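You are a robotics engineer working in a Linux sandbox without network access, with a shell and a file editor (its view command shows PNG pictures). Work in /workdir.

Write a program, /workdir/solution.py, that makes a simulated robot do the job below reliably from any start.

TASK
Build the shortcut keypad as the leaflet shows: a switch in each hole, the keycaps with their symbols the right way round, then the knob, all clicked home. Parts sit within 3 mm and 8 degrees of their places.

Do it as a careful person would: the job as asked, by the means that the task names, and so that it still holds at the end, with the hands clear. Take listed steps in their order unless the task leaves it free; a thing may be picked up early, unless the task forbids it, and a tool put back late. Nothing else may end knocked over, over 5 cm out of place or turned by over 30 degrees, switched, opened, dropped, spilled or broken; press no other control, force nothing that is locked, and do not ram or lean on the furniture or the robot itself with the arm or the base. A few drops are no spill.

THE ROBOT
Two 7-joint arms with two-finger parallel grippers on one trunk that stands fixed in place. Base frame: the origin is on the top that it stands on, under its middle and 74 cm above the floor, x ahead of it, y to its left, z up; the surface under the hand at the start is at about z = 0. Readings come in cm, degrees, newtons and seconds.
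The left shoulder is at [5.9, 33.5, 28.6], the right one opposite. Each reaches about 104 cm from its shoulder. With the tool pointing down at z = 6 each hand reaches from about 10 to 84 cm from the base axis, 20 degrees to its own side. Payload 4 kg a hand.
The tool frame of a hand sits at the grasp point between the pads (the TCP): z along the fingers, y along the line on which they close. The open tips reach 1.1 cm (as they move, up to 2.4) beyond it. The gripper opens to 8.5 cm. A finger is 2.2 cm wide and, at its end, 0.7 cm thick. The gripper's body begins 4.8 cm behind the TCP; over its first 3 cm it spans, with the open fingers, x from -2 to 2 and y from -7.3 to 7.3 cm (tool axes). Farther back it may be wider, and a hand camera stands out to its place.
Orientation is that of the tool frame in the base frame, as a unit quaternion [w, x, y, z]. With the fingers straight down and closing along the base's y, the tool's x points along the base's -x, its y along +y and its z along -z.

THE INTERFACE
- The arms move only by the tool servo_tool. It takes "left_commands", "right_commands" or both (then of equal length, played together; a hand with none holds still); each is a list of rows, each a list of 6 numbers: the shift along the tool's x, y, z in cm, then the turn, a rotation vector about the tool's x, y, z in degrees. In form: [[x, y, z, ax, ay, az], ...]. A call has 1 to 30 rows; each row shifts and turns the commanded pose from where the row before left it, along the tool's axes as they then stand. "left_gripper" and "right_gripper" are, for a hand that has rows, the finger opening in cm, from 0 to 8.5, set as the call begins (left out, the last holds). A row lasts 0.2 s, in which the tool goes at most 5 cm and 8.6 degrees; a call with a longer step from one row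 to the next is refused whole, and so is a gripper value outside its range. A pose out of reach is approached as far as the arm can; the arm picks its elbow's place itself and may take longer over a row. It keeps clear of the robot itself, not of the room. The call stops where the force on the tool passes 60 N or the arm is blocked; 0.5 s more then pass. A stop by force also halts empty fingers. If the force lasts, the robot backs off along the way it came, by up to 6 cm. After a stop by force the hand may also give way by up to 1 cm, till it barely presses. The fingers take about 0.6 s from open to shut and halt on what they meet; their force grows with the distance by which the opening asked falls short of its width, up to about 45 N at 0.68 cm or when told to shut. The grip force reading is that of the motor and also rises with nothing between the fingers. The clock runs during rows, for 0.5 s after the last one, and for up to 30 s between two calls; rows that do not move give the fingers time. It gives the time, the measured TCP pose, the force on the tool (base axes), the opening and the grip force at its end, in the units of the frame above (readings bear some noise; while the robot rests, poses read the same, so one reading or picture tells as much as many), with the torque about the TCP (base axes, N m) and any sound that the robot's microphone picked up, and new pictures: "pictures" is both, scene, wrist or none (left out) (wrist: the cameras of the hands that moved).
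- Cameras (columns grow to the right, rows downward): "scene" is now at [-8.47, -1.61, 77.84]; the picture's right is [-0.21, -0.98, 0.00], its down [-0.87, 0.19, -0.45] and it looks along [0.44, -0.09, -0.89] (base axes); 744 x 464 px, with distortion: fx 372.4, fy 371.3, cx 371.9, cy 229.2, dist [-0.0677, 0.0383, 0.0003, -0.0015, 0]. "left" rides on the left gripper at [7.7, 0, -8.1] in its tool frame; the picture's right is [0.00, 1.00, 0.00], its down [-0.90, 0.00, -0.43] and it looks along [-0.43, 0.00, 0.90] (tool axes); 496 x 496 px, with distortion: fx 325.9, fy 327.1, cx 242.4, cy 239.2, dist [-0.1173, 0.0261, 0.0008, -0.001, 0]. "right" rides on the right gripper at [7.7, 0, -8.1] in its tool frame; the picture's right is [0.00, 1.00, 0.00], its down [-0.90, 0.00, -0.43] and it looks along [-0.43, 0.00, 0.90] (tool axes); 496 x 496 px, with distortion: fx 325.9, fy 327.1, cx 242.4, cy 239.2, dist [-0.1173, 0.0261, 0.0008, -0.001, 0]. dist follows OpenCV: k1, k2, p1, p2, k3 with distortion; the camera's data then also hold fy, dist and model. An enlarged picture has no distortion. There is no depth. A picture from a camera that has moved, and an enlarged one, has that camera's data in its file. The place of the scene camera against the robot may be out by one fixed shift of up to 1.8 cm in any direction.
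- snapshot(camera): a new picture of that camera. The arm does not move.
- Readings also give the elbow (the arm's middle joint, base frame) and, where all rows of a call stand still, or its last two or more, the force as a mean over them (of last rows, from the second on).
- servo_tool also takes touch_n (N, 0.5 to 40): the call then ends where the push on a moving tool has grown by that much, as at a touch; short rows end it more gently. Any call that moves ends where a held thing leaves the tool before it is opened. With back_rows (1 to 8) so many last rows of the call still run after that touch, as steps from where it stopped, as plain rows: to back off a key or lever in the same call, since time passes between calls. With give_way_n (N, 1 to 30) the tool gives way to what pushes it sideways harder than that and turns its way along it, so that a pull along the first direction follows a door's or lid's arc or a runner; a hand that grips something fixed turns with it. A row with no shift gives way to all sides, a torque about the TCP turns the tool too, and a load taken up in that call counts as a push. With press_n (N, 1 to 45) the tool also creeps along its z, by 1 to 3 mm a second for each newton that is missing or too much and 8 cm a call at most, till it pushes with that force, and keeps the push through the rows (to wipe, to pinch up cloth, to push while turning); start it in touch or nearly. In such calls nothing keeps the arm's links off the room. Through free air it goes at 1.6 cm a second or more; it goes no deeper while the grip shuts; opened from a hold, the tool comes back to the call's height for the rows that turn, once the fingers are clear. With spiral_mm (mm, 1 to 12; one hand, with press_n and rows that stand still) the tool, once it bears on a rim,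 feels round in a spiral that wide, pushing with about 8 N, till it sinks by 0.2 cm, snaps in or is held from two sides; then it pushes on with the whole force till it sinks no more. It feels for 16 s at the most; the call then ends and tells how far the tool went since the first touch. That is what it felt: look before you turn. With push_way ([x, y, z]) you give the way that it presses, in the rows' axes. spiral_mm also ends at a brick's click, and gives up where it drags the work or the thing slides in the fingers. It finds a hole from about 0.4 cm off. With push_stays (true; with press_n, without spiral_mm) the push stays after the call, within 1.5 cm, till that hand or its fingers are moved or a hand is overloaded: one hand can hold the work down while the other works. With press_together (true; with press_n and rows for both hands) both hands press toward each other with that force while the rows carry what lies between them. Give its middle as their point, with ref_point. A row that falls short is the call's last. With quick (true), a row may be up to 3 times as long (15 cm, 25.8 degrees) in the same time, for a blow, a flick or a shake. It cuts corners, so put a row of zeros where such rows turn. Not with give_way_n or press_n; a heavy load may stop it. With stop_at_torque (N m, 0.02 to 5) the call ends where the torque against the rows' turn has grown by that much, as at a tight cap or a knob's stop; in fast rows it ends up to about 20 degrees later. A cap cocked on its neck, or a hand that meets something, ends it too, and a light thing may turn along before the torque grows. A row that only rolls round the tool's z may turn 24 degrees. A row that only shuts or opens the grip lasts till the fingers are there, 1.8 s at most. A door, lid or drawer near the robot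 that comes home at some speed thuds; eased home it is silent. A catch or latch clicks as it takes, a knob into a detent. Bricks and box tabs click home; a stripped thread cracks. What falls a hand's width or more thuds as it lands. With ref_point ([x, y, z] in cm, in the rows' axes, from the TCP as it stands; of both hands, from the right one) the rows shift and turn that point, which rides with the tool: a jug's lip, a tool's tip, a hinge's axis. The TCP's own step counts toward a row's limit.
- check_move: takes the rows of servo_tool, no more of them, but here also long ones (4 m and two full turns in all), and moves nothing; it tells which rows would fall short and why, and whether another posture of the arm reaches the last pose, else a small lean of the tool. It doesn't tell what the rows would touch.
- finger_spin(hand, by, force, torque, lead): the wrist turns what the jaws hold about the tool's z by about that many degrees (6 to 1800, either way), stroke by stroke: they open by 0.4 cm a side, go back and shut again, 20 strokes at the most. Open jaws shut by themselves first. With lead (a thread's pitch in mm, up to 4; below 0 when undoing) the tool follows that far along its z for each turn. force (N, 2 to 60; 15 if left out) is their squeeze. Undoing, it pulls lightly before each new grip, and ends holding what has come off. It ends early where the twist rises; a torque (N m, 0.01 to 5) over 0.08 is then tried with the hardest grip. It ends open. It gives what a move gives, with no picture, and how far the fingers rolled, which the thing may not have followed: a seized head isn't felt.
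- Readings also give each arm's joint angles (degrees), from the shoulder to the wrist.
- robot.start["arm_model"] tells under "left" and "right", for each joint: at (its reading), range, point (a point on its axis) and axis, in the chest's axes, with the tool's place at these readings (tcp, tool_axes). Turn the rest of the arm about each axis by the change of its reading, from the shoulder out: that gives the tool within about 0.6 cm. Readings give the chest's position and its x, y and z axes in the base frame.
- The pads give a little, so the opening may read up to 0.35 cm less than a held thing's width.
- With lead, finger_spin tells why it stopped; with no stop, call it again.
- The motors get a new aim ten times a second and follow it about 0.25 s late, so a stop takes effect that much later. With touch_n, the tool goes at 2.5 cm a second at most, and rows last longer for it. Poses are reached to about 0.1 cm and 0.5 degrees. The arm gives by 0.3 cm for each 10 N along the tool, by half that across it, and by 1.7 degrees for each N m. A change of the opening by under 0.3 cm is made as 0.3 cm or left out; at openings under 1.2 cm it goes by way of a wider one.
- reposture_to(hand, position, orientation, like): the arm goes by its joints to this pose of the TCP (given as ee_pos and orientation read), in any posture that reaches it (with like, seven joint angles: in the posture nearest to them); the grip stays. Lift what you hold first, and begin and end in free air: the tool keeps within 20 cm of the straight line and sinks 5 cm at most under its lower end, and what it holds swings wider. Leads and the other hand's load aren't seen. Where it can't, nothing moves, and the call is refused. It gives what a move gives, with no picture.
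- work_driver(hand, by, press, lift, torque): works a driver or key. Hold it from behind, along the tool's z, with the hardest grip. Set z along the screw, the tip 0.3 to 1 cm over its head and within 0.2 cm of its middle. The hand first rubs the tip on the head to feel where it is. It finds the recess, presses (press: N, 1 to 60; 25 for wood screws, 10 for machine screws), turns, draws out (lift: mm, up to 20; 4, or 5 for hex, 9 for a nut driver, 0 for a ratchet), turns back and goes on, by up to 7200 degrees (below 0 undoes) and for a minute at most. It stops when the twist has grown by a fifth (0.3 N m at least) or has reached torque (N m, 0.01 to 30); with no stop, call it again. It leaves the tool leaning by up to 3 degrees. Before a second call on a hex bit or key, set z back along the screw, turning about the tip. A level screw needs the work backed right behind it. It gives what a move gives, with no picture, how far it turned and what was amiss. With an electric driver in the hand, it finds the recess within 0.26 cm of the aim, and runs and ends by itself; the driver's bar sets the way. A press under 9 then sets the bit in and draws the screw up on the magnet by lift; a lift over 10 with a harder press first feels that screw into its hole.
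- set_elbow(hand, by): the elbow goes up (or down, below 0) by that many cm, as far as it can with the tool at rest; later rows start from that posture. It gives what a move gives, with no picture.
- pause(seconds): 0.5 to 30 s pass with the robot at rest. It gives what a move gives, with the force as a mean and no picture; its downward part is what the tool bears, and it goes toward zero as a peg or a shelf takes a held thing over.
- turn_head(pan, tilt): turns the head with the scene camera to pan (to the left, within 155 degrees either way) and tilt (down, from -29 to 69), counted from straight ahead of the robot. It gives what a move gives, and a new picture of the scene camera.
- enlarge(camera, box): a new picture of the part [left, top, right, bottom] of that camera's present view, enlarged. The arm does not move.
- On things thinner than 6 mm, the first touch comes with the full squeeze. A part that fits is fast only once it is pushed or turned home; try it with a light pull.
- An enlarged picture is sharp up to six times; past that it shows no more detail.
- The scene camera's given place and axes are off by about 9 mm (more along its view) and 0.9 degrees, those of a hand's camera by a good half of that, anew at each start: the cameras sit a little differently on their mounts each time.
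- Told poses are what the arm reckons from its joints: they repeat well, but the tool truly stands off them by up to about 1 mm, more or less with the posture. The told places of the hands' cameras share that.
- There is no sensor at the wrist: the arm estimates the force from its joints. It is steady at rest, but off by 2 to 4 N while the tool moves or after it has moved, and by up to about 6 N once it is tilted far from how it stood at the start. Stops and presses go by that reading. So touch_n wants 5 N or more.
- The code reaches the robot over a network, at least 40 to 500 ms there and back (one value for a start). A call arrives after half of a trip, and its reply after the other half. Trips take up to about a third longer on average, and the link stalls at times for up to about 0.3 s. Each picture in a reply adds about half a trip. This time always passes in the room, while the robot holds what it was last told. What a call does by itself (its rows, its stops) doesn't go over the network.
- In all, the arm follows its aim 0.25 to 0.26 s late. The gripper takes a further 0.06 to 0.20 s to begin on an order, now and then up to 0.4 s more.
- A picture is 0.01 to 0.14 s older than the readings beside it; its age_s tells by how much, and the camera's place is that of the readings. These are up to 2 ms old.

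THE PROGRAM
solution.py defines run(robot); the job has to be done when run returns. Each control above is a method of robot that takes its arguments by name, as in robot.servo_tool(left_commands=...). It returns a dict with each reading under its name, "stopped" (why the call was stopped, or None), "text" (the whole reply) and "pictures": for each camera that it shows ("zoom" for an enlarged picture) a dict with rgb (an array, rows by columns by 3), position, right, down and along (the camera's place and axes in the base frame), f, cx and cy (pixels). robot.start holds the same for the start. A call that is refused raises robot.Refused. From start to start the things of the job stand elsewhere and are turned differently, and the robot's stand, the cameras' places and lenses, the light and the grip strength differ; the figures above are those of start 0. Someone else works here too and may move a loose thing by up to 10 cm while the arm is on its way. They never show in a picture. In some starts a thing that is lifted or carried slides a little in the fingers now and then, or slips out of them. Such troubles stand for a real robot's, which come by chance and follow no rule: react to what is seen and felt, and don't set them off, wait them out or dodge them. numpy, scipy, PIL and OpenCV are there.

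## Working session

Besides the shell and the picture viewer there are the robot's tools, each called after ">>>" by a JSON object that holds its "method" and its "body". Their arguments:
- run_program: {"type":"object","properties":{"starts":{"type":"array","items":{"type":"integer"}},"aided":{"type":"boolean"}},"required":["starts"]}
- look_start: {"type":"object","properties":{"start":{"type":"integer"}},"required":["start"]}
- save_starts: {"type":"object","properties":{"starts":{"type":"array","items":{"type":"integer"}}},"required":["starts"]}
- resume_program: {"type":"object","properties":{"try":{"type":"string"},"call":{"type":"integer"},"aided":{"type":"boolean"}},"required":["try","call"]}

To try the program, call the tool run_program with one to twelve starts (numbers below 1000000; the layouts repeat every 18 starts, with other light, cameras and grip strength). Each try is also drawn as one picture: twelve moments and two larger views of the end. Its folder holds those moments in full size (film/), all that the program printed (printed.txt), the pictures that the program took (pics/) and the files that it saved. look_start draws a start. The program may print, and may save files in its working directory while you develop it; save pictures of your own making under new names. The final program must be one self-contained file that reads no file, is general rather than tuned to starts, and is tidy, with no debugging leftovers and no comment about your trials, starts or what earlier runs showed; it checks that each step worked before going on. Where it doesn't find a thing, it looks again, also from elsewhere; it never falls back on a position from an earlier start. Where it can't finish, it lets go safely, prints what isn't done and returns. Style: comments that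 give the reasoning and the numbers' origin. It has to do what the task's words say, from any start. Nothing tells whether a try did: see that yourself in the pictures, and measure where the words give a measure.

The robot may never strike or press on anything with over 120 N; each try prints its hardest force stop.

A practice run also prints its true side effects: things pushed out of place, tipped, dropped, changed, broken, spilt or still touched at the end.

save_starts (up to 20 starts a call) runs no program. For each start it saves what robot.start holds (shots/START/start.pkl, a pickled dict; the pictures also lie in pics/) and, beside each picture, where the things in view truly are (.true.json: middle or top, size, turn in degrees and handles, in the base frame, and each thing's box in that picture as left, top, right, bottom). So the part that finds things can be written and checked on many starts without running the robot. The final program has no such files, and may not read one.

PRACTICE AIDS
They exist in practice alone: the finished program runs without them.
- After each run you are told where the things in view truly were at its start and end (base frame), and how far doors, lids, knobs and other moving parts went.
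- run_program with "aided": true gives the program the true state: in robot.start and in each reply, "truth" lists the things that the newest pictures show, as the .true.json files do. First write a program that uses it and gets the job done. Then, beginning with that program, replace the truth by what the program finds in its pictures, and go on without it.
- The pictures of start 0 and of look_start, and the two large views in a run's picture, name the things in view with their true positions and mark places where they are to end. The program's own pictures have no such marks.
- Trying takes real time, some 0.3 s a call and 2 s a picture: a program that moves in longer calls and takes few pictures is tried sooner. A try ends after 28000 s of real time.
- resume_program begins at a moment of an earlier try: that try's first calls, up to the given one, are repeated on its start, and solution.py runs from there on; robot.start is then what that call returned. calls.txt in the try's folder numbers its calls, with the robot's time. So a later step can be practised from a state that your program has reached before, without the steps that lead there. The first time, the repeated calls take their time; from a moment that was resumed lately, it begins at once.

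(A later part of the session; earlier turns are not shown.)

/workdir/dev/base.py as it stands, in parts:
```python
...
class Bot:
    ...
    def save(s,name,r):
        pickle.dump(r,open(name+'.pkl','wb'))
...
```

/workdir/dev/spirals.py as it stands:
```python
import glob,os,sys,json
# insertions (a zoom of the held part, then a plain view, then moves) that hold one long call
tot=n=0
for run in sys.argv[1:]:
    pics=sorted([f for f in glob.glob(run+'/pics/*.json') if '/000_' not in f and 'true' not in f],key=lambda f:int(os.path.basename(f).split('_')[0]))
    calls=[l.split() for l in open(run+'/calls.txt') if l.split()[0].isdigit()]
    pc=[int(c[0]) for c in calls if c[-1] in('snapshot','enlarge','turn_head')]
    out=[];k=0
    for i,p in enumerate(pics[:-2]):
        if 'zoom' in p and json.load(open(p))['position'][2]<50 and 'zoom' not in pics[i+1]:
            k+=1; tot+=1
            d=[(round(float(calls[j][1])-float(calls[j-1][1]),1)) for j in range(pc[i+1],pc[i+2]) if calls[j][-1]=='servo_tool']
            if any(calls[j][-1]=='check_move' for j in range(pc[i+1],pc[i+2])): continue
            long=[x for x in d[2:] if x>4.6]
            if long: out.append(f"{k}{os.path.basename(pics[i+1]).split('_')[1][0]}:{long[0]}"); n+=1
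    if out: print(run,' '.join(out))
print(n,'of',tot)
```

```bash
cd /workdir && cat dev/ends.py | head -30; python dev/ends.py runs/042_start* && python dev/spirals.py runs/039_start* runs/042_start*
```

```text
import sys,glob,numpy as np,cv2,os
from PIL import Image
tiles=[]
for r in sys.argv[1:]:
    im=np.array(Image.open(r+'/film.png').convert('RGB'))[600:]
    row=[]
    for part in (im[:,:640],im[:,640:]):
        m=(part[...,0]>220)&(part[...,1]<70)&(part[...,2]>220)
        if m.sum()>50:
            ys,xs=np.nonzero(m); cy,cx=int(np.median(ys)),int(np.median(xs))
            row.append((m.sum(),np.pad(part,((100,100),(220,220),(0,0)))[cy+20:cy+180,cx:cx+440]))
    end=row[0][1] if row else np.zeros((160,440,3),np.uint8)
    pics=sorted([f for f in glob.glob(r+'/pics/*.png') if f.endswith(('left.png','right.png'))],key=lambda f:int(os.path.basename(f).split('_')[0]))
    last=cv2.resize(np.array(Image.open(pics[-1]).convert('RGB'))[90:330,130:370],(240,240))
    t=np.hstack([cv2.resize(end,None,fx=1.5,fy=1.5,interpolation=cv2.INTER_CUBIC),last]).copy()
    cv2.putText(t,r.split('start')[1],(4,22),0,.8,(255,255,255),2); tiles.append(t)
if len(tiles)%2: tiles.append(tiles[0]*0)
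Image.fromarray(np.vstack([np.hstack(tiles[i:i+2]) for i in range(0,len(tiles),2)])).save('tmp/m.png')
0 of 446
```

View /workdir/tmp/m.png

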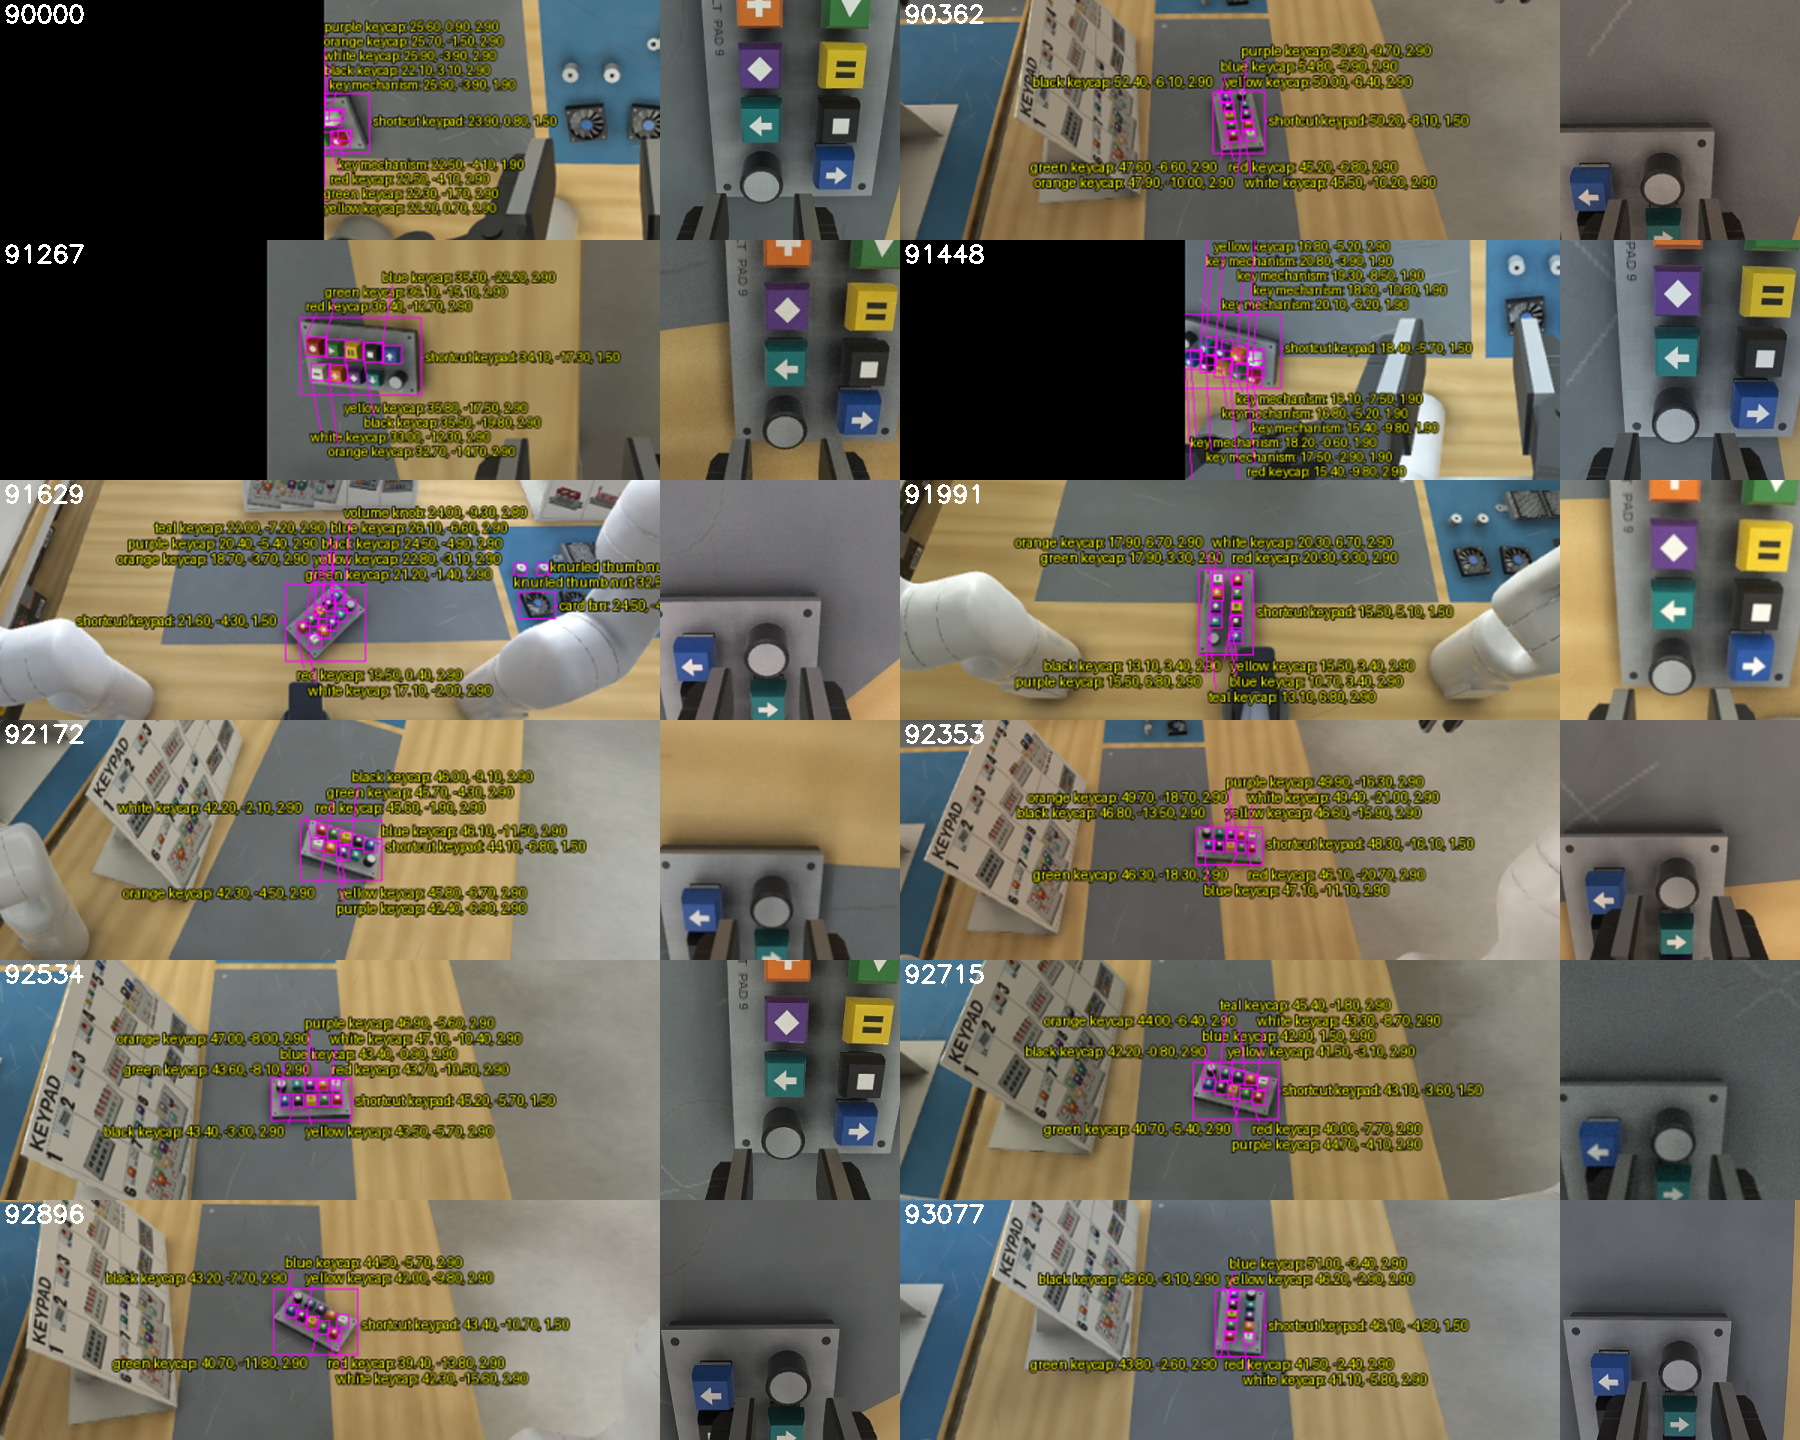

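```bash
cd /workdir && python - <<'EOF'
from PIL import Image
import glob,os
import numpy as np
rows=[]
for r in ('runs/042_start92715','runs/042_start91991'):
    pics=sorted([f for f in glob.glob(r+'/pics/*_scene.png') if '/000_' not in f],key=lambda f:int(os.path.basename(f).split('_')[0]))
    print(r,[os.path.basename(p) for p in pics])
    calls=[l.split() for l in open(r+'/calls.txt') if l.split()[0].isdigit()]
    print([c[1] for c in calls if c[-1]=='turn_head'])
    t=[np.array(Image.open(p).convert('RGB'))[150:400,260:500] for p in pics[:5]]
    t+=[t[0]*0]*(5-len(t)); rows.append(np.hstack(t))
Image.fromarray(np.vstack(rows)).save('tmp/m2.png')
EOF
cmp solution.py tmp/final_4.py && python -c "s=[108000+181*k for k in (1,3,4,5,6,10,2,13,7,8,15,11)];print(s,[x%18 for x in s])"
```

```text
runs/042_start92715 ['012_scene.png', '027_scene.png', '125_scene.png', '126_scene.png', '137_scene.png', '210_scene.png', '212_scene.png']
['21.4', '50.4', '182.9', '185.2', '212.0', '318.8', '324.6']
runs/042_start91991 ['011_scene.png', '020_scene.png', '130_scene.png', '131_scene.png', '142_scene.png', '217_scene.png', '219_scene.png', '987_scene.png']
['18.9', '37.4', '163.5', '165.3', '187.3', '276.1', '281.1', '1034.0']
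[108181, 108543, 108724, 108905, 109086, 109810, 108362, 110353, 109267, 109448, 110715, 109991] [1, 3, 4, 5, 6, 10, 2, 13, 7, 8, 15, 11]
```

View /workdir/tmp/m2.png

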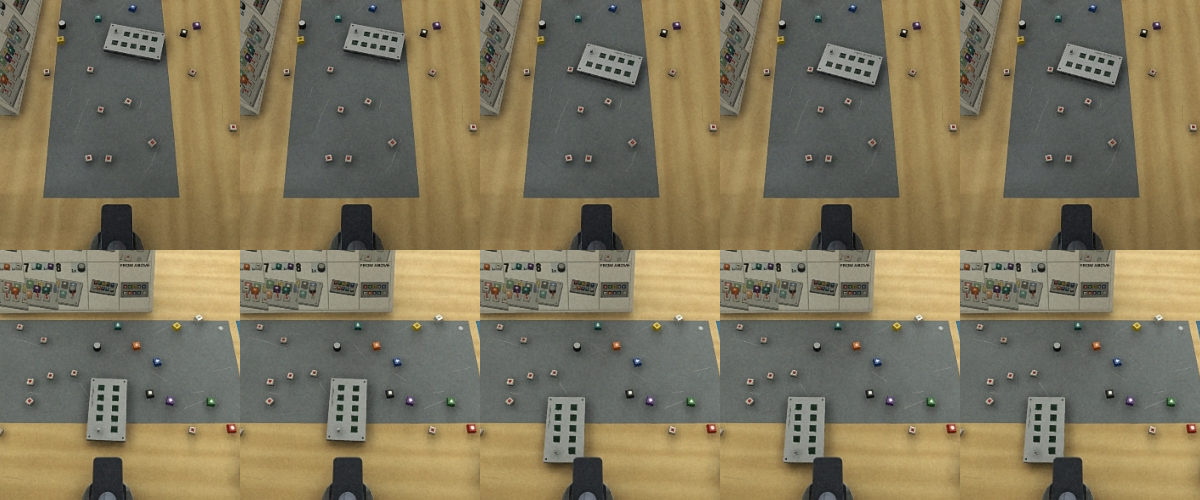

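>>> {"method": "run_program", "body": {"starts": [108181,108543,108724,108905,109086,109810,108362,110353,109267,109448,110715,109991]}}

```text
start 108181: the program ran to its end; ended at 996 s after 777 calls; force stops 0; side effects: none; picture: runs/043_start108181/film.png
truly, at the start (base frame, cm): shortcut keypad middle [43.5, -5.2, 1.5], turned -3.0 degrees; key mechanism middle [43.6, 5.7, 0.8], turned 117.0 degrees; key mechanism middle [44.2, -23.0, 0.8], turned -117.0 degrees; key mechanism middle [38.3, -12.7, 0.8], turned -179.0 degrees; key mechanism middle [53.3, -12.6, 0.8], turned -47.0 degrees; key mechanism middle [17.1, -10.0, 0.8], turned 138.0 degrees; key mechanism middle [26.7, 0.4, 0.8], turned 43.0 degrees; key mechanism middle [15.5, 9.8, 0.8], turned -69.0 degrees; key mechanism middle [14.4, -15.2, 0.8], turned 44.0 degrees; key mechanism middle [38.3, 4.7, 0.8], turned 43.0 degrees; red keycap middle [67.0, -15.2, 0.6], turned -22.0 degrees; green keycap middle [76.7, -6.7, 0.6], turned 82.0 degrees; yellow keycap middle [67.7, 1.9, 0.6], turned -67.0 degrees; black keycap middle [53.8, -7.8, 0.6], turned 65.0 degrees; blue keycap middle [54.6, -2.9, 0.6], turned 77.0 degrees; white keycap middle [72.9, 12.8, 0.6], turned -94.0 degrees
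truly, at the end (base frame, cm): shortcut keypad middle [43.5, -5.2, 1.5], turned -3.0 degrees; key mechanism middle [41.2, -3.4, 1.9], turned 88.0 degrees; key mechanism middle [43.6, -3.5, 1.9], turned -92.0 degrees; key mechanism middle [38.8, -3.3, 1.9], turned 177.0 degrees; key mechanism middle [41.0, -6.8, 1.9], turned 177.0 degrees; key mechanism middle [48.4, -3.7, 1.9], turned 88.0 degrees; key mechanism middle [38.6, -6.7, 1.9], turned -92.0 degrees; key mechanism middle [43.4, -6.9, 1.9], turned 87.0 degrees; key mechanism middle [45.8, -7.0, 1.9], turned 87.0 degrees; red keycap middle [38.8, -3.3, 2.9], turned -3.0 degrees; green keycap middle [41.2, -3.4, 2.9], turned -3.0 degrees; yellow keycap middle [43.6, -3.5, 2.9], turned -3.0 degrees; black keycap middle [46.0, -3.6, 2.9], turned 88.0 degrees; blue keycap middle [48.4, -3.7, 2.9], turned -2.0 degrees; white keycap middle [38.6, -6.7, 2.9], turned 177.0 degrees; orange keycap middle [41.0, -6.8, 2.9], turned -2.0 degrees

start 108543: the program ran to its end; ended at 1062 s after 771 calls; force stops 0; side effects: none; picture: runs/043_start108543/film.png
truly, at the start (base frame, cm): shortcut keypad middle [41.6, -10.8, 1.5], turned 66.0 degrees; key mechanism middle [48.0, 4.9, 0.8], turned -74.0 degrees; key mechanism middle [28.7, 1.6, 0.8], turned -98.0 degrees; key mechanism middle [43.8, 10.3, 0.8], turned -39.0 degrees; key mechanism middle [56.0, -18.2, 0.8], turned 124.0 degrees; key mechanism middle [21.6, -2.3, 0.8], turned -76.0 degrees; key mechanism middle [33.7, 14.3, 0.8], turned -149.0 degrees; key mechanism middle [62.1, 12.1, 0.8], turned 11.0 degrees; key mechanism middle [24.9, 10.6, 0.8], turned -53.0 degrees; key mechanism middle [30.9, -21.6, 0.8], turned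 83.0 degrees; red keycap middle [63.4, -13.0, 0.6], turned -42.0 degrees; green keycap middle [62.7, -19.5, 0.6], turned 85.0 degrees; yellow keycap middle [54.8, -7.3, 0.6], turned 11.0 degrees; black keycap middle [61.5, -3.6, 0.6], turned 8.0 degrees; blue keycap middle [52.2, -12.7, 0.6], turned 158.0 degrees; white keycap middle [78.7, 1.6, 0.6], turned 68.0 degrees
truly, at the end (base frame, cm): shortcut keypad middle [41.6, -10.8, 1.5], turned 66.0 degrees; key mechanism middle [41.0, -8.0, 1.9], turned -24.0 degrees; key mechanism middle [39.1, -12.4, 1.9], turned -114.0 degrees; key mechanism middle [38.1, -14.5, 1.9], turned -24.0 degrees; key mechanism middle [44.1, -9.3, 1.9], turned 66.0 degrees; key mechanism middle [42.0, -5.8, 1.9], turned -24.0 degrees; key mechanism middle [43.2, -11.5, 1.9], turned 156.0 degrees; key mechanism middle [41.2, -15.9, 1.9], turned 66.0 degrees; key mechanism middle [40.1, -10.2, 1.9], turned -24.0 degrees; key mechanism middle [42.2, -13.7, 1.9], turned 66.0 degrees; red keycap middle [38.1, -14.5, 2.9], turned -24.0 degrees; green keycap middle [39.1, -12.4, 2.9], turned 66.0 degrees; yellow keycap middle [40.1, -10.2, 2.9], turned 66.0 degrees; black keycap middle [41.0, -8.0, 2.9], turned -24.0 degrees; blue keycap middle [42.0, -5.8, 2.9], turned 66.0 degrees; white keycap middle [41.2, -15.9, 2.9], turned 66.0 degrees
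The switch needs another go: the fingers did not get the switch.

start 108724: the program ran to its end; ended at 1160 s after 859 calls; force stops 0; side effects: none; picture: runs/043_start108724/film.png
truly, at the start (base frame, cm): shortcut keypad middle [29.3, -8.8, 1.5], turned 25.0 degrees; key mechanism middle [13.9, -5.2, 0.8], turned 157.0 degrees; key mechanism middle [16.1, -9.5, 0.8], turned -69.0 degrees; key mechanism middle [39.2, 1.8, 0.8], turned -44.0 degrees; key mechanism middle [27.7, 3.2, 0.8], turned -152.0 degrees; key mechanism middle [15.1, -17.5, 0.8], turned 38.0 degrees; key mechanism middle [8.9, -4.1, 0.8], turned 117.0 degrees; key mechanism middle [6.3, -20.7, 0.8], turned 93.0 degrees; key mechanism middle [28.3, 8.1, 0.8], turned 33.0 degrees; key mechanism middle [34.6, -21.5, 0.8], turned -129.0 degrees; red keycap middle [61.5, -12.1, 0.6], turned 27.0 degrees; green keycap middle [54.3, -28.9, 0.6], turned 153.0 degrees; yellow keycap middle [40.9, -9.8, 0.6], turned 145.0 degrees; black keycap middle [46.5, -24.5, 0.6], turned -73.0 degrees; blue keycap middle [44.1, -3.6, 0.6], turned 13.0 degrees; white keycap middle [55.5, -2.2, 0.6], turned 134.0 degrees
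truly, at the end (base frame, cm): shortcut keypad middle [29.4, -8.8, 1.5], turned 25.0 degrees; key mechanism middle [25.7, -12.4, 1.9], turned 115.0 degrees; key mechanism middle [28.6, -7.2, 1.9], turned -65.0 degrees; key mechanism middle [32.2, -9.3, 1.9], turned 25.0 degrees; key mechanism middle [24.3, -9.3, 1.9], turned -155.0 degrees; key mechanism middle [33.0, -5.2, 1.9], turned 25.0 degrees; key mechanism middle [27.9, -11.3, 1.9], turned 115.0 degrees; key mechanism middle [30.1, -10.3, 1.9], turned 115.0 degrees; key mechanism middle [30.8, -6.2, 1.9], turned 25.0 degrees; key mechanism middle [26.5, -8.3, 1.9], turned -155.0 degrees; red keycap middle [24.3, -9.3, 2.9], turned 25.0 degrees; green keycap middle [26.5, -8.3, 2.9], turned 25.0 degrees; yellow keycap middle [28.6, -7.2, 2.9], turned -155.0 degrees; black keycap middle [30.8, -6.2, 2.9], turned -65.0 degrees; blue keycap middle [33.0, -5.2, 2.9], turned 25.0 degrees; white keycap middle [25.7, -12.4, 2.9], turned -155.0 degrees
The switch needs another go: the part has slipped out of the left hand.
The switch needs another go: the switch sits badly in the fingers.

start 108905: the program ran to its end; ended at 947 s after 766 calls; force stops 0; side effects: none; picture: runs/043_start108905/film.png
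truly, at the start (base frame, cm): shortcut keypad middle [41.5, -1.3, 1.5], turned 15.0 degrees; key mechanism middle [27.5, -16.3, 0.8], turned -114.0 degrees; key mechanism middle [21.1, -1.7, 0.8], turned 11.0 degrees; key mechanism middle [39.3, 15.3, 0.8], turned -151.0 degrees; key mechanism middle [26.6, -1.3, 0.8], turned 130.0 degrees; key mechanism middle [43.0, -11.4, 0.8], turned 39.0 degrees; key mechanism middle [23.5, 9.5, 0.8], turned -100.0 degrees; key mechanism middle [39.6, 10.0, 0.8], turned -5.0 degrees; key mechanism middle [24.0, -12.0, 0.8], turned -24.0 degrees; key mechanism middle [48.4, -15.0, 0.8], turned 69.0 degrees; red keycap middle [68.1, -7.6, 0.6], turned -77.0 degrees; green keycap middle [72.3, -3.1, 0.6], turned 30.0 degrees; yellow keycap middle [62.2, 5.4, 0.6], turned 179.0 degrees; black keycap middle [44.5, -18.0, 0.6], turned 111.0 degrees; blue keycap middle [56.7, -13.5, 0.6], turned 18.0 degrees; white keycap middle [78.2, -5.8, 0.6], turned 76.0 degrees
truly, at the end (base frame, cm): shortcut keypad middle [41.5, -1.2, 1.5], turned 15.0 degrees; key mechanism middle [42.0, -2.9, 1.9], turned -75.0 degrees; key mechanism middle [38.8, -0.2, 1.9], turned 15.0 degrees; key mechanism middle [44.3, -2.3, 1.9], turned -75.0 degrees; key mechanism middle [43.4, 1.0, 1.9], turned 105.0 degrees; key mechanism middle [41.1, 0.4, 1.9], turned 15.0 degrees; key mechanism middle [45.7, 1.6, 1.9], turned -75.0 degrees; key mechanism middle [39.6, -3.5, 1.9], turned 15.0 degrees; key mechanism middle [37.3, -4.1, 1.9], turned 105.0 degrees; red keycap middle [36.4, -0.8, 2.9], turned -75.0 degrees; green keycap middle [38.8, -0.2, 2.9], turned 15.0 degrees; yellow keycap middle [41.1, 0.4, 2.9], turned -165.0 degrees; black keycap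 middle [43.4, 1.0, 2.9], turned 105.0 degrees; blue keycap middle [45.7, 1.6, 2.9], turned 15.0 degrees; white keycap middle [37.3, -4.1, 2.9], turned 14.0 degrees; orange keycap middle [39.6, -3.5, 2.9], turned -165.0 degrees

start 109086: the program ran to its end; ended at 1100 s after 823 calls; force stops 0; side effects: none; picture: runs/043_start109086/film.png
truly, at the start (base frame, cm): shortcut keypad middle [48.0, -5.5, 1.5], turned 0.0 degrees; key mechanism middle [27.2, -3.8, 0.8], turned 139.0 degrees; key mechanism middle [35.3, -10.6, 0.8], turned 94.0 degrees; key mechanism middle [32.8, -23.5, 0.8], turned 177.0 degrees; key mechanism middle [37.7, 6.1, 0.8], turned -53.0 degrees; key mechanism middle [37.0, -7.3, 0.8], turned -89.0 degrees; key mechanism middle [32.1, -6.7, 0.8], turned -36.0 degrees; key mechanism middle [41.6, 2.3, 0.8], turned 81.0 degrees; key mechanism middle [29.7, -17.6, 0.8], turned -126.0 degrees; key mechanism middle [18.1, 1.6, 0.8], turned -20.0 degrees; red keycap middle [75.0, -6.0, 0.6], turned 58.0 degrees; green keycap middle [79.8, -4.4, 0.6], turned -101.0 degrees; yellow keycap middle [74.4, -0.2, 0.6], turned -122.0 degrees; black keycap middle [60.4, -16.0, 0.6], turned 147.0 degrees; blue keycap middle [51.1, 12.4, 0.6], turned -50.0 degrees; white keycap middle [65.5, 7.5, 0.6], turned 170.0 degrees
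truly, at the end (base frame, cm): shortcut keypad middle [48.0, -5.5, 1.5], turned 0.0 degrees; key mechanism middle [43.2, -7.2, 1.9], turned 180.0 degrees; key mechanism middle [48.0, -7.2, 1.9], turned 90.0 degrees; key mechanism middle [43.2, -3.8, 1.9], turned 180.0 degrees; key mechanism middle [50.4, -3.8, 1.9], turned -90.0 degrees; key mechanism middle [45.6, -7.2, 1.9], turned -90.0 degrees; key mechanism middle [48.0, -3.8, 1.9], turned 0.0 degrees; key mechanism middle [45.6, -3.8, 1.9], turned 90.0 degrees; key mechanism middle [50.4, -7.2, 1.9], turned -90.0 degrees; key mechanism middle [52.8, -3.8, 1.9], turned 0.0 degrees; red keycap middle [43.2, -3.8, 2.9], turned 90.0 degrees; green keycap middle [45.6, -3.8, 2.9], turned 0.0 degrees; yellow keycap middle [48.0, -3.8, 2.9], turned 180.0 degrees; black keycap middle [50.4, -3.8, 2.9], turned -180.0 degrees; blue keycap middle [52.8, -3.8, 2.9], turned 0.0 degrees; white keycap middle [43.2, -7.2, 2.9], turned -180.0 degrees

start 109810: the program ran to its end; ended at 1007 s after 763 calls; force stops 0; side effects: none; picture: runs/043_start109810/film.png
truly, at the start (base frame, cm): shortcut keypad middle [47.5, -12.5, 1.5], turned 75.0 degrees; key mechanism middle [56.5, -17.2, 0.8], turned -67.0 degrees; key mechanism middle [56.3, -2.3, 0.8], turned 38.0 degrees; key mechanism middle [26.4, -6.2, 0.8], turned -122.0 degrees; key mechanism middle [42.2, 1.2, 0.8], turned 2.0 degrees; key mechanism middle [37.3, -19.5, 0.8], turned 42.0 degrees; key mechanism middle [44.2, 9.8, 0.8], turned 87.0 degrees; key mechanism middle [34.9, 1.8, 0.8], turned 72.0 degrees; key mechanism middle [23.8, -18.2, 0.8], turned -148.0 degrees; key mechanism middle [31.0, 5.3, 0.8], turned -65.0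 degrees; red keycap middle [65.0, -11.3, 0.6], turned 31.0 degrees; green keycap middle [65.1, -15.4, 0.6], turned -135.0 degrees; yellow keycap middle [64.1, 8.8, 0.6], turned -81.0 degrees; black keycap middle [61.1, 4.6, 0.6], turned 142.0 degrees; blue keycap middle [61.7, -6.9, 0.6], turned -3.0 degrees; white keycap middle [71.8, 1.8, 0.6], turned -85.0 degrees
truly, at the end (base frame, cm): shortcut keypad middle [47.5, -12.5, 1.5], turned 75.0 degrees; key mechanism middle [47.9, -17.6, 1.9], turned -105.0 degrees; key mechanism middle [47.1, -7.4, 1.9], turned 75.0 degrees; key mechanism middle [44.7, -16.7, 1.9], turned 75.0 degrees; key mechanism middle [49.2, -12.9, 1.9], turned 75.0 degrees; key mechanism middle [45.3, -14.4, 1.9], turned 75.0 degrees; key mechanism middle [49.8, -10.6, 1.9], turned -105.0 degrees; key mechanism middle [48.6, -15.2, 1.9], turned -15.0 degrees; red keycap middle [44.7, -16.7, 2.9], turned -15.0 degrees; green keycap middle [45.3, -14.4, 2.9], turned 75.0 degrees; yellow keycap middle [45.9, -12.0, 2.9], turned -105.0 degrees; black keycap middle [46.5, -9.7, 2.9], turned 165.0 degrees; blue keycap middle [47.1, -7.4, 2.9], turned 75.0 degrees; white keycap middle [47.9, -17.6, 2.9], turned -105.0 degrees; orange keycap middle [48.6, -15.2, 2.9], turned 75.0 degrees; purple keycap middle [49.2, -12.9, 2.9], turned -15.0 degrees

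start 108362: the program ran to its end; ended at 1195 s after 792 calls; force stops 0; side effects: none; picture: runs/043_start108362/film.png
truly, at the start (base frame, cm): shortcut keypad middle [50.1, -8.1, 1.5], turned 6.0 degrees; key mechanism middle [32.8, -7.4, 0.8], turned 4.0 degrees; key mechanism middle [39.1, -13.8, 0.8], turned 157.0 degrees; key mechanism middle [20.8, -16.3, 0.8], turned -81.0 degrees; key mechanism middle [47.4, 3.9, 0.8], turned 176.0 degrees; key mechanism middle [42.9, 7.3, 0.8], turned -92.0 degrees; key mechanism middle [28.3, -10.8, 0.8], turned -165.0 degrees; key mechanism middle [54.7, 0.8, 0.8], turned -40.0 degrees; key mechanism middle [29.5, -0.7, 0.8], turned -142.0 degrees; key mechanism middle [27.9, -5.3, 0.8], turned 87.0 degrees; red keycap middle [63.3, 3.0, 0.6], turned -59.0 degrees; green keycap middle [76.6, -16.4, 0.6], turned 167.0 degrees; yellow keycap middle [68.5, -0.9, 0.6], turned -17.0 degrees; black keycap middle [50.3, -29.0, 0.6], turned 151.0 degrees; blue keycap middle [61.6, -18.5, 0.6], turned -51.0 degrees; white keycap middle [75.3, -9.1, 0.6], turned -64.0 degrees
truly, at the end (base frame, cm): shortcut keypad middle [50.2, -7.8, 1.5], turned 8.0 degrees; key mechanism middle [45.2, -6.7, 1.9], turned 8.0 degrees; key mechanism middle [54.7, -5.4, 1.9], turned -172.0 degrees; key mechanism middle [52.8, -9.1, 1.9], turned -82.0 degrees; key mechanism middle [47.6, -6.4, 1.9], turned -172.0 degrees; key mechanism middle [50.4, -9.4, 1.9], turned -82.0 degrees; key mechanism middle [52.3, -5.7, 1.9], turned -172.0 degrees; key mechanism middle [45.7, -10.1, 1.9], turned -82.0 degrees; key mechanism middle [48.1, -9.8, 1.9], turned -172.0 degrees; key mechanism middle [50.0, -6.1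, 1.9], turned 98.0 degrees; red keycap middle [45.2, -6.7, 2.9], turned -82.0 degrees; green keycap middle [47.6, -6.4, 2.9], turned 8.0 degrees; yellow keycap middle [50.0, -6.1, 2.9], turned 8.0 degrees; black keycap middle [52.3, -5.7, 2.9], turned -172.0 degrees; blue keycap middle [54.7, -5.4, 2.9], turned 8.0 degrees; white keycap middle [45.7, -10.1, 2.9], turned 8.0 degrees

start 110353: the program ran to its end; ended at 1052 s after 813 calls; force stops 0; side effects: none; picture: runs/043_start110353/film.png
truly, at the start (base frame, cm): shortcut keypad middle [48.2, -16.2, 1.5], turned 84.0 degrees; key mechanism middle [36.9, -1.7, 0.8], turned -177.0 degrees; key mechanism middle [38.2, -7.5, 0.8], turned -70.0 degrees; key mechanism middle [30.5, 4.5, 0.8], turned 128.0 degrees; key mechanism middle [49.0, -1.7, 0.8], turned -56.0 degrees; key mechanism middle [27.9, 11.4, 0.8], turned 12.0 degrees; key mechanism middle [44.3, 1.6, 0.8], turned 5.0 degrees; key mechanism middle [56.8, -17.7, 0.8], turned -120.0 degrees; key mechanism middle [22.7, 9.1, 0.8], turned 74.0 degrees; key mechanism middle [31.3, 11.6, 0.8], turned -170.0 degrees; red keycap middle [70.4, 5.4, 0.6], turned 123.0 degrees; green keycap middle [69.5, -13.5, 0.6], turned 179.0 degrees; yellow keycap middle [55.0, -3.5, 0.6], turned -83.0 degrees; black keycap middle [64.5, -15.1, 0.6], turned -61.0 degrees; blue keycap middle [60.9, -4.0, 0.6], turned -21.0 degrees; white keycap middle [69.5, -1.7, 0.6], turned -159.0 degrees
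truly, at the end (base frame, cm): shortcut keypad middle [42.2, -20.5, 1.5], turned 80.0 degrees; key mechanism middle [40.1, -22.5, 1.9], turned 170.0 degrees; key mechanism middle [40.9, -17.8, 1.9], turned -100.0 degrees; key mechanism middle [43.4, -23.1, 1.9], turned 170.0 degrees; key mechanism middle [43.0, -25.5, 1.9], turned -100.0 degrees; key mechanism middle [40.5, -20.2, 1.9], turned -10.0 degrees; key mechanism middle [39.6, -24.9, 1.9], turned -100.0 degrees; key mechanism middle [41.3, -15.4, 1.9], turned 80.0 degrees; red keycap middle [39.6, -24.9, 2.9], turned 80.0 degrees; green keycap middle [40.1, -22.5, 2.9], turned 80.0 degrees; yellow keycap middle [40.5, -20.2, 2.9], turned -100.0 degrees; black keycap middle [40.9, -17.8, 2.9], turned -100.0 degrees; blue keycap middle [41.3, -15.4, 2.9], turned 80.0 degrees; white keycap middle [43.0, -25.5, 2.9], turned -100.0 degrees; orange keycap middle [43.4, -23.1, 2.9], turned 80.0 degrees; purple keycap middle [43.8, -20.8, 2.9], turned -10.0 degrees

start 109267: the program ran to its end; ended at 925 s after 727 calls; force stops 0; side effects: none; picture: runs/043_start109267/film.png
truly, at the start (base frame, cm): shortcut keypad middle [34.2, -17.3, 1.5], turned -97.0 degrees; key mechanism middle [47.5, 1.4, 0.8], turned 100.0 degrees; key mechanism middle [22.4, -9.2, 0.8], turned 119.0 degrees; key mechanism middle [36.2, -5.5, 0.8], turned 172.0 degrees; key mechanism middle [27.3, -29.7, 0.8], turned -90.0 degrees; key mechanism middle [15.5, -8.4, 0.8], turned -90.0 degrees; key mechanism middle [22.2, -1.6, 0.8], turned 3.0 degrees; key mechanism middle [7.8, 8.3, 0.8], turned -26.0 degrees; key mechanism middle [34.1, -2.1, 0.8], turned 169.0 degrees; key mechanism middle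 [26.8, 6.0, 0.8], turned -42.0 degrees; red keycap middle [70.9, -10.7, 0.6], turned 169.0 degrees; green keycap middle [59.1, -24.6, 0.6], turned 179.0 degrees; yellow keycap middle [59.4, -0.4, 0.6], turned 114.0 degrees; black keycap middle [41.4, -4.2, 0.6], turned -40.0 degrees; blue keycap middle [41.9, -8.1, 0.6], turned 3.0 degrees; white keycap middle [61.9, -8.0, 0.6], turned -48.0 degrees
truly, at the end (base frame, cm): shortcut keypad middle [34.2, -17.3, 1.5], turned -97.0 degrees; key mechanism middle [35.6, -19.9, 1.9], turned 83.0 degrees; key mechanism middle [35.3, -22.3, 1.9], turned 83.0 degrees; key mechanism middle [32.5, -17.1, 1.9], turned -97.0 degrees; key mechanism middle [32.8, -14.7, 1.9], turned -97.0 degrees; key mechanism middle [35.9, -17.5, 1.9], turned -7.0 degrees; key mechanism middle [32.2, -19.5, 1.9], turned -7.0 degrees; key mechanism middle [36.1, -15.1, 1.9], turned 173.0 degrees; key mechanism middle [33.1, -12.3, 1.9], turned -7.0 degrees; red keycap middle [36.4, -12.7, 2.9], turned 173.0 degrees; green keycap middle [36.1, -15.1, 2.9], turned -97.0 degrees; yellow keycap middle [35.9, -17.5, 2.9], turned 83.0 degrees; black keycap middle [35.6, -19.9, 2.9], turned -7.0 degrees; blue keycap middle [35.3, -22.3, 2.9], turned -97.0 degrees; white keycap middle [33.1, -12.3, 2.9], turned -97.0 degrees; orange keycap middle [32.8, -14.7, 2.9], turned 83.0 degrees

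start 109448: the program ran to its end; ended at 2063 s after 1696 calls; force stops 0; side effects: none; picture: runs/043_start109448/film.png
truly, at the start (base frame, cm): shortcut keypad middle [18.4, -5.8, 1.5], turned 73.0 degrees; key mechanism middle [13.9, 13.1, 0.8], turned 97.0 degrees; key mechanism middle [32.1, 7.1, 0.8], turned -85.0 degrees; key mechanism middle [23.5, 10.2, 0.8], turned -80.0 degrees; key mechanism middle [36.8, 21.5, 0.8], turned 104.0 degrees; key mechanism middle [21.9, 18.3, 0.8], turned 52.0 degrees; key mechanism middle [22.3, 23.0, 0.8], turned 108.0 degrees; key mechanism middle [40.7, 4.9, 0.8], turned 84.0 degrees; key mechanism middle [9.4, 6.6, 0.8], turned -95.0 degrees; key mechanism middle [32.6, 12.0, 0.8], turned -151.0 degrees; red keycap middle [28.3, -36.4, 0.6], turned -169.0 degrees; green keycap middle [11.8, -28.7, 0.6], turned -82.0 degrees; yellow keycap middle [36.9, -25.1, 0.6], turned -156.0 degrees; black keycap middle [31.4, -10.1, 0.6], turned -102.0 degrees; blue keycap middle [21.4, -22.4, 0.6], turned -133.0 degrees; white keycap middle [28.6, -42.3, 0.6], turned -73.0 degrees
truly, at the end (base frame, cm): shortcut keypad middle [16.5, -0.8, 1.5], turned 67.0 degrees; key mechanism middle [16.2, -5.9, 1.9], turned 157.0 degrees; key mechanism middle [14.0, -2.4, 1.9], turned -113.0 degrees; key mechanism middle [15.0, -0.2, 1.9], turned -113.0 degrees; key mechanism middle [16.8, 4.2, 1.9], turned 67.0 degrees; key mechanism middle [18.1, -1.5, 1.9], turned 157.0 degrees; key mechanism middle [19.0, 0.7, 1.9], turned -23.0 degrees; key mechanism middle [17.2, -3.7, 1.9], turned -113.0 degrees; key mechanism middle [15.9, 2.0, 1.9], turned -113.0 degrees; red keycap middle [13.1, -4.6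, 2.9], turned 158.0 degrees; green keycap middle [14.0, -2.4, 2.9], turned 68.0 degrees; yellow keycap middle [15.0, -0.2, 2.9], turned -112.0 degrees; black keycap middle [15.9, 2.0, 2.9], turned -113.0 degrees; blue keycap middle [16.8, 4.2, 2.9], turned 67.0 degrees; white keycap middle [16.2, -5.9, 2.9], turned -113.0 degrees; orange keycap middle [17.2, -3.7, 2.9], turned 67.0 degrees
The switch needs another go: the part has slipped out of the left hand.
The switch needs another go: the part has slipped out of the right hand.
The switch needs another go: the part has slipped out of the right hand.
The switch needs another go: the part has slipped out of the right hand.
The teal keycap needs another go: the part has slipped out of the left hand.

start 110715: the program ran to its end; ended at 1090 s after 766 calls; force stops 0; side effects: none; picture: runs/043_start110715/film.png
truly, at the start (base frame, cm): shortcut keypad middle [50.0, -5.0, 1.5], turned 77.0 degrees; key mechanism middle [19.2, 1.6, 0.8], turned 81.0 degrees; key mechanism middle [26.2, -26.3, 0.8], turned -4.0 degrees; key mechanism middle [32.9, -2.9, 0.8], turned -31.0 degrees; key mechanism middle [41.8, 6.1, 0.8], turned -102.0 degrees; key mechanism middle [19.3, 5.8, 0.8], turned 104.0 degrees; key mechanism middle [30.8, 3.4, 0.8], turned -103.0 degrees; key mechanism middle [40.9, -18.8, 0.8], turned -124.0 degrees; key mechanism middle [22.7, -8.0, 0.8], turned 40.0 degrees; key mechanism middle [41.2, 16.8, 0.8], turned -173.0 degrees; red keycap middle [78.8, 3.0, 0.6], turned 77.0 degrees; green keycap middle [68.2, -18.9, 0.6], turned -39.0 degrees; yellow keycap middle [51.0, 14.0, 0.6], turned -172.0 degrees; black keycap middle [53.3, -18.0, 0.6], turned -20.0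 degrees; blue keycap middle [61.9, -4.8, 0.6], turned -26.0 degrees; white keycap middle [66.3, 7.5, 0.6], turned -70.0 degrees
truly, at the end (base frame, cm): shortcut keypad middle [50.0, -5.0, 1.5], turned 77.0 degrees; key mechanism middle [49.5, 0.1, 1.9], turned 77.0 degrees; key mechanism middle [52.2, -3.1, 1.9], turned -13.0 degrees; key mechanism middle [48.9, -2.3, 1.9], turned -14.0 degrees; key mechanism middle [50.5, -10.1, 1.9], turned 77.0 degrees; key mechanism middle [47.2, -9.3, 1.9], turned -103.0 degrees; key mechanism middle [51.1, -7.7, 1.9], turned 77.0 degrees; key mechanism middle [51.7, -5.4, 1.9], turned 167.0 degrees; red keycap middle [47.2, -9.3, 2.9], turned 77.0 degrees; green keycap middle [47.8, -6.9, 2.9], turned 77.0 degrees; yellow keycap middle [48.4, -4.6, 2.9], turned -103.0 degrees; black keycap middle [48.9, -2.3, 2.9], turned -14.0 degrees; blue keycap middle [49.5, 0.1, 2.9], turned 76.0 degrees; white keycap middle [50.5, -10.1, 2.9], turned -103.0 degrees; orange keycap middle [51.1, -7.7, 2.9], turned 77.0 degrees; purple keycap middle [51.7, -5.4, 2.9], turned 167.0 degrees

start 109991: the program ran to its end; ended at 986 s after 948 calls; force stops 0; side effects: none; picture: runs/043_start109991/film.png
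truly, at the start (base frame, cm): shortcut keypad middle [20.1, 0.2, 1.5], turned 178.0 degrees; key mechanism middle [15.2, -18.5, 0.8], turned -106.0 degrees; key mechanism middle [3.6, 25.4, 0.8], turned -87.0 degrees; key mechanism middle [29.0, 8.2, 0.8], turned -104.0 degrees; key mechanism middle [26.7, 18.5, 0.8], turned -6.0 degrees; key mechanism middle [21.9, 18.0, 0.8], turned -42.0 degrees; key mechanism middle [14.8, 24.1, 0.8], turned -24.0 degrees; key mechanism middle [42.1, 23.1, 0.8], turned -102.0 degrees; key mechanism middle [38.2, 16.5, 0.8], turned 175.0 degrees; key mechanism middle [28.3, 13.8, 0.8], turned 77.0 degrees; red keycap middle [15.6, -27.5, 0.6], turned -89.0 degrees; green keycap middle [21.9, -23.7, 0.6], turned -7.0 degrees; yellow keycap middle [42.5, -17.7, 0.6], turned -49.0 degrees; black keycap middle [23.9, -9.6, 0.6], turned -82.0 degrees; blue keycap middle [32.2, -11.9, 0.6], turned 15.0 degrees; white keycap middle [45.1, -23.8, 0.6], turned 120.0 degrees
truly, at the end (base frame, cm): shortcut keypad middle [20.1, 0.2, 1.5], turned 178.0 degrees; key mechanism middle [15.3, -1.3, 1.9], turned -92.0 degrees; key mechanism middle [17.8, 2.0, 1.9], turned -92.0 degrees; key mechanism middle [22.5, -1.6, 1.9], turned -92.0 degrees; key mechanism middle [17.7, -1.4, 1.9], turned -2.0 degrees; key mechanism middle [22.6, 1.8, 1.9], turned -2.0 degrees; key mechanism middle [20.2, 1.9, 1.9], turned -2.0 degrees; key mechanism middle [25.0, 1.7, 1.9], turned 178.0 degrees; key mechanism middle [24.9, -1.7, 1.9], turned 178.0 degrees; key mechanism middle [20.1, -1.5, 1.9], turned 88.0 degrees; red keycap middle [24.9, -1.7, 2.9], turned -92.0 degrees; green keycap middle [22.5, -1.6, 2.9], turned 178.0 degrees; yellow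 keycap middle [20.1, -1.5, 2.9], turned -2.0 degrees; black keycap middle [17.7, -1.4, 2.9], turned -93.0 degrees; blue keycap middle [15.3, -1.3, 2.9], turned 178.0 degrees; white keycap middle [25.0, 1.7, 2.9], turned 177.0 degrees
The switch needs another go: the switch does not lie as expected.
```

```bash
cd /workdir && cmp solution.py tmp/final_4.py && cmp solution.py runs/043_start109991/solution.py && cmp solution.py runs/042_start90000/solution.py && echo "same file in both batches" && python dev/ends.py runs/043_start* && python dev/spirals.py runs/043_start*; cat runs/04[23]_start*/printed.txt | sed 's/.*go: //; s/left\|right/X/; s/the [a-z]* keycap\|the switch/the part/' | sort | uniq -c; echo "tries with slips:"; grep -l slipped runs/04[23]_start*/printed.txt; python - <<'EOF'
from PIL import Image
import glob,os
import numpy as np
rows=[]
for r in ('runs/043_start110353','runs/043_start109448'):
    pics=sorted([f for f in glob.glob(r+'/pics/*_scene.png') if '/000_' not in f],key=lambda f:int(os.path.basename(f).split('_')[0]))
    calls=[l.split() for l in open(r+'/calls.txt') if l.split()[0].isdigit()]
    print(r,[c[1] for c in calls if c[-1]=='turn_head'])
    t=[np.array(Image.open(p).convert('RGB'))[150:400,280:500] for p in pics[:6]]
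    t+=[t[0]*0]*(6-len(t)); rows.append(np.hstack(t))
Image.fromarray(np.vstack(rows)).save('tmp/m3.png')
EOF
```

```text
same file in both batches
runs/043_start108362 19r:7.2
1 of 230
      3 the fingers did not get the part.
      2 the part does not lie as expected.
     10 the part has slipped out of the X hand.
      1 the part sits badly in the fingers.
tries with slips:
runs/042_start91448/printed.txt
runs/042_start92715/printed.txt
runs/042_start93077/printed.txt
runs/043_start108724/printed.txt
runs/043_start109448/printed.txt
runs/043_start110353 ['19.4', '43.4', '139.8', '141.5', '162.4', '241.6', '246.5', '709.2']
runs/043_start109448 ['19.7', '43.7', '160.7', '162.7', '187.1', '283.6', '288.8', '1104.0', '2000.9']
```

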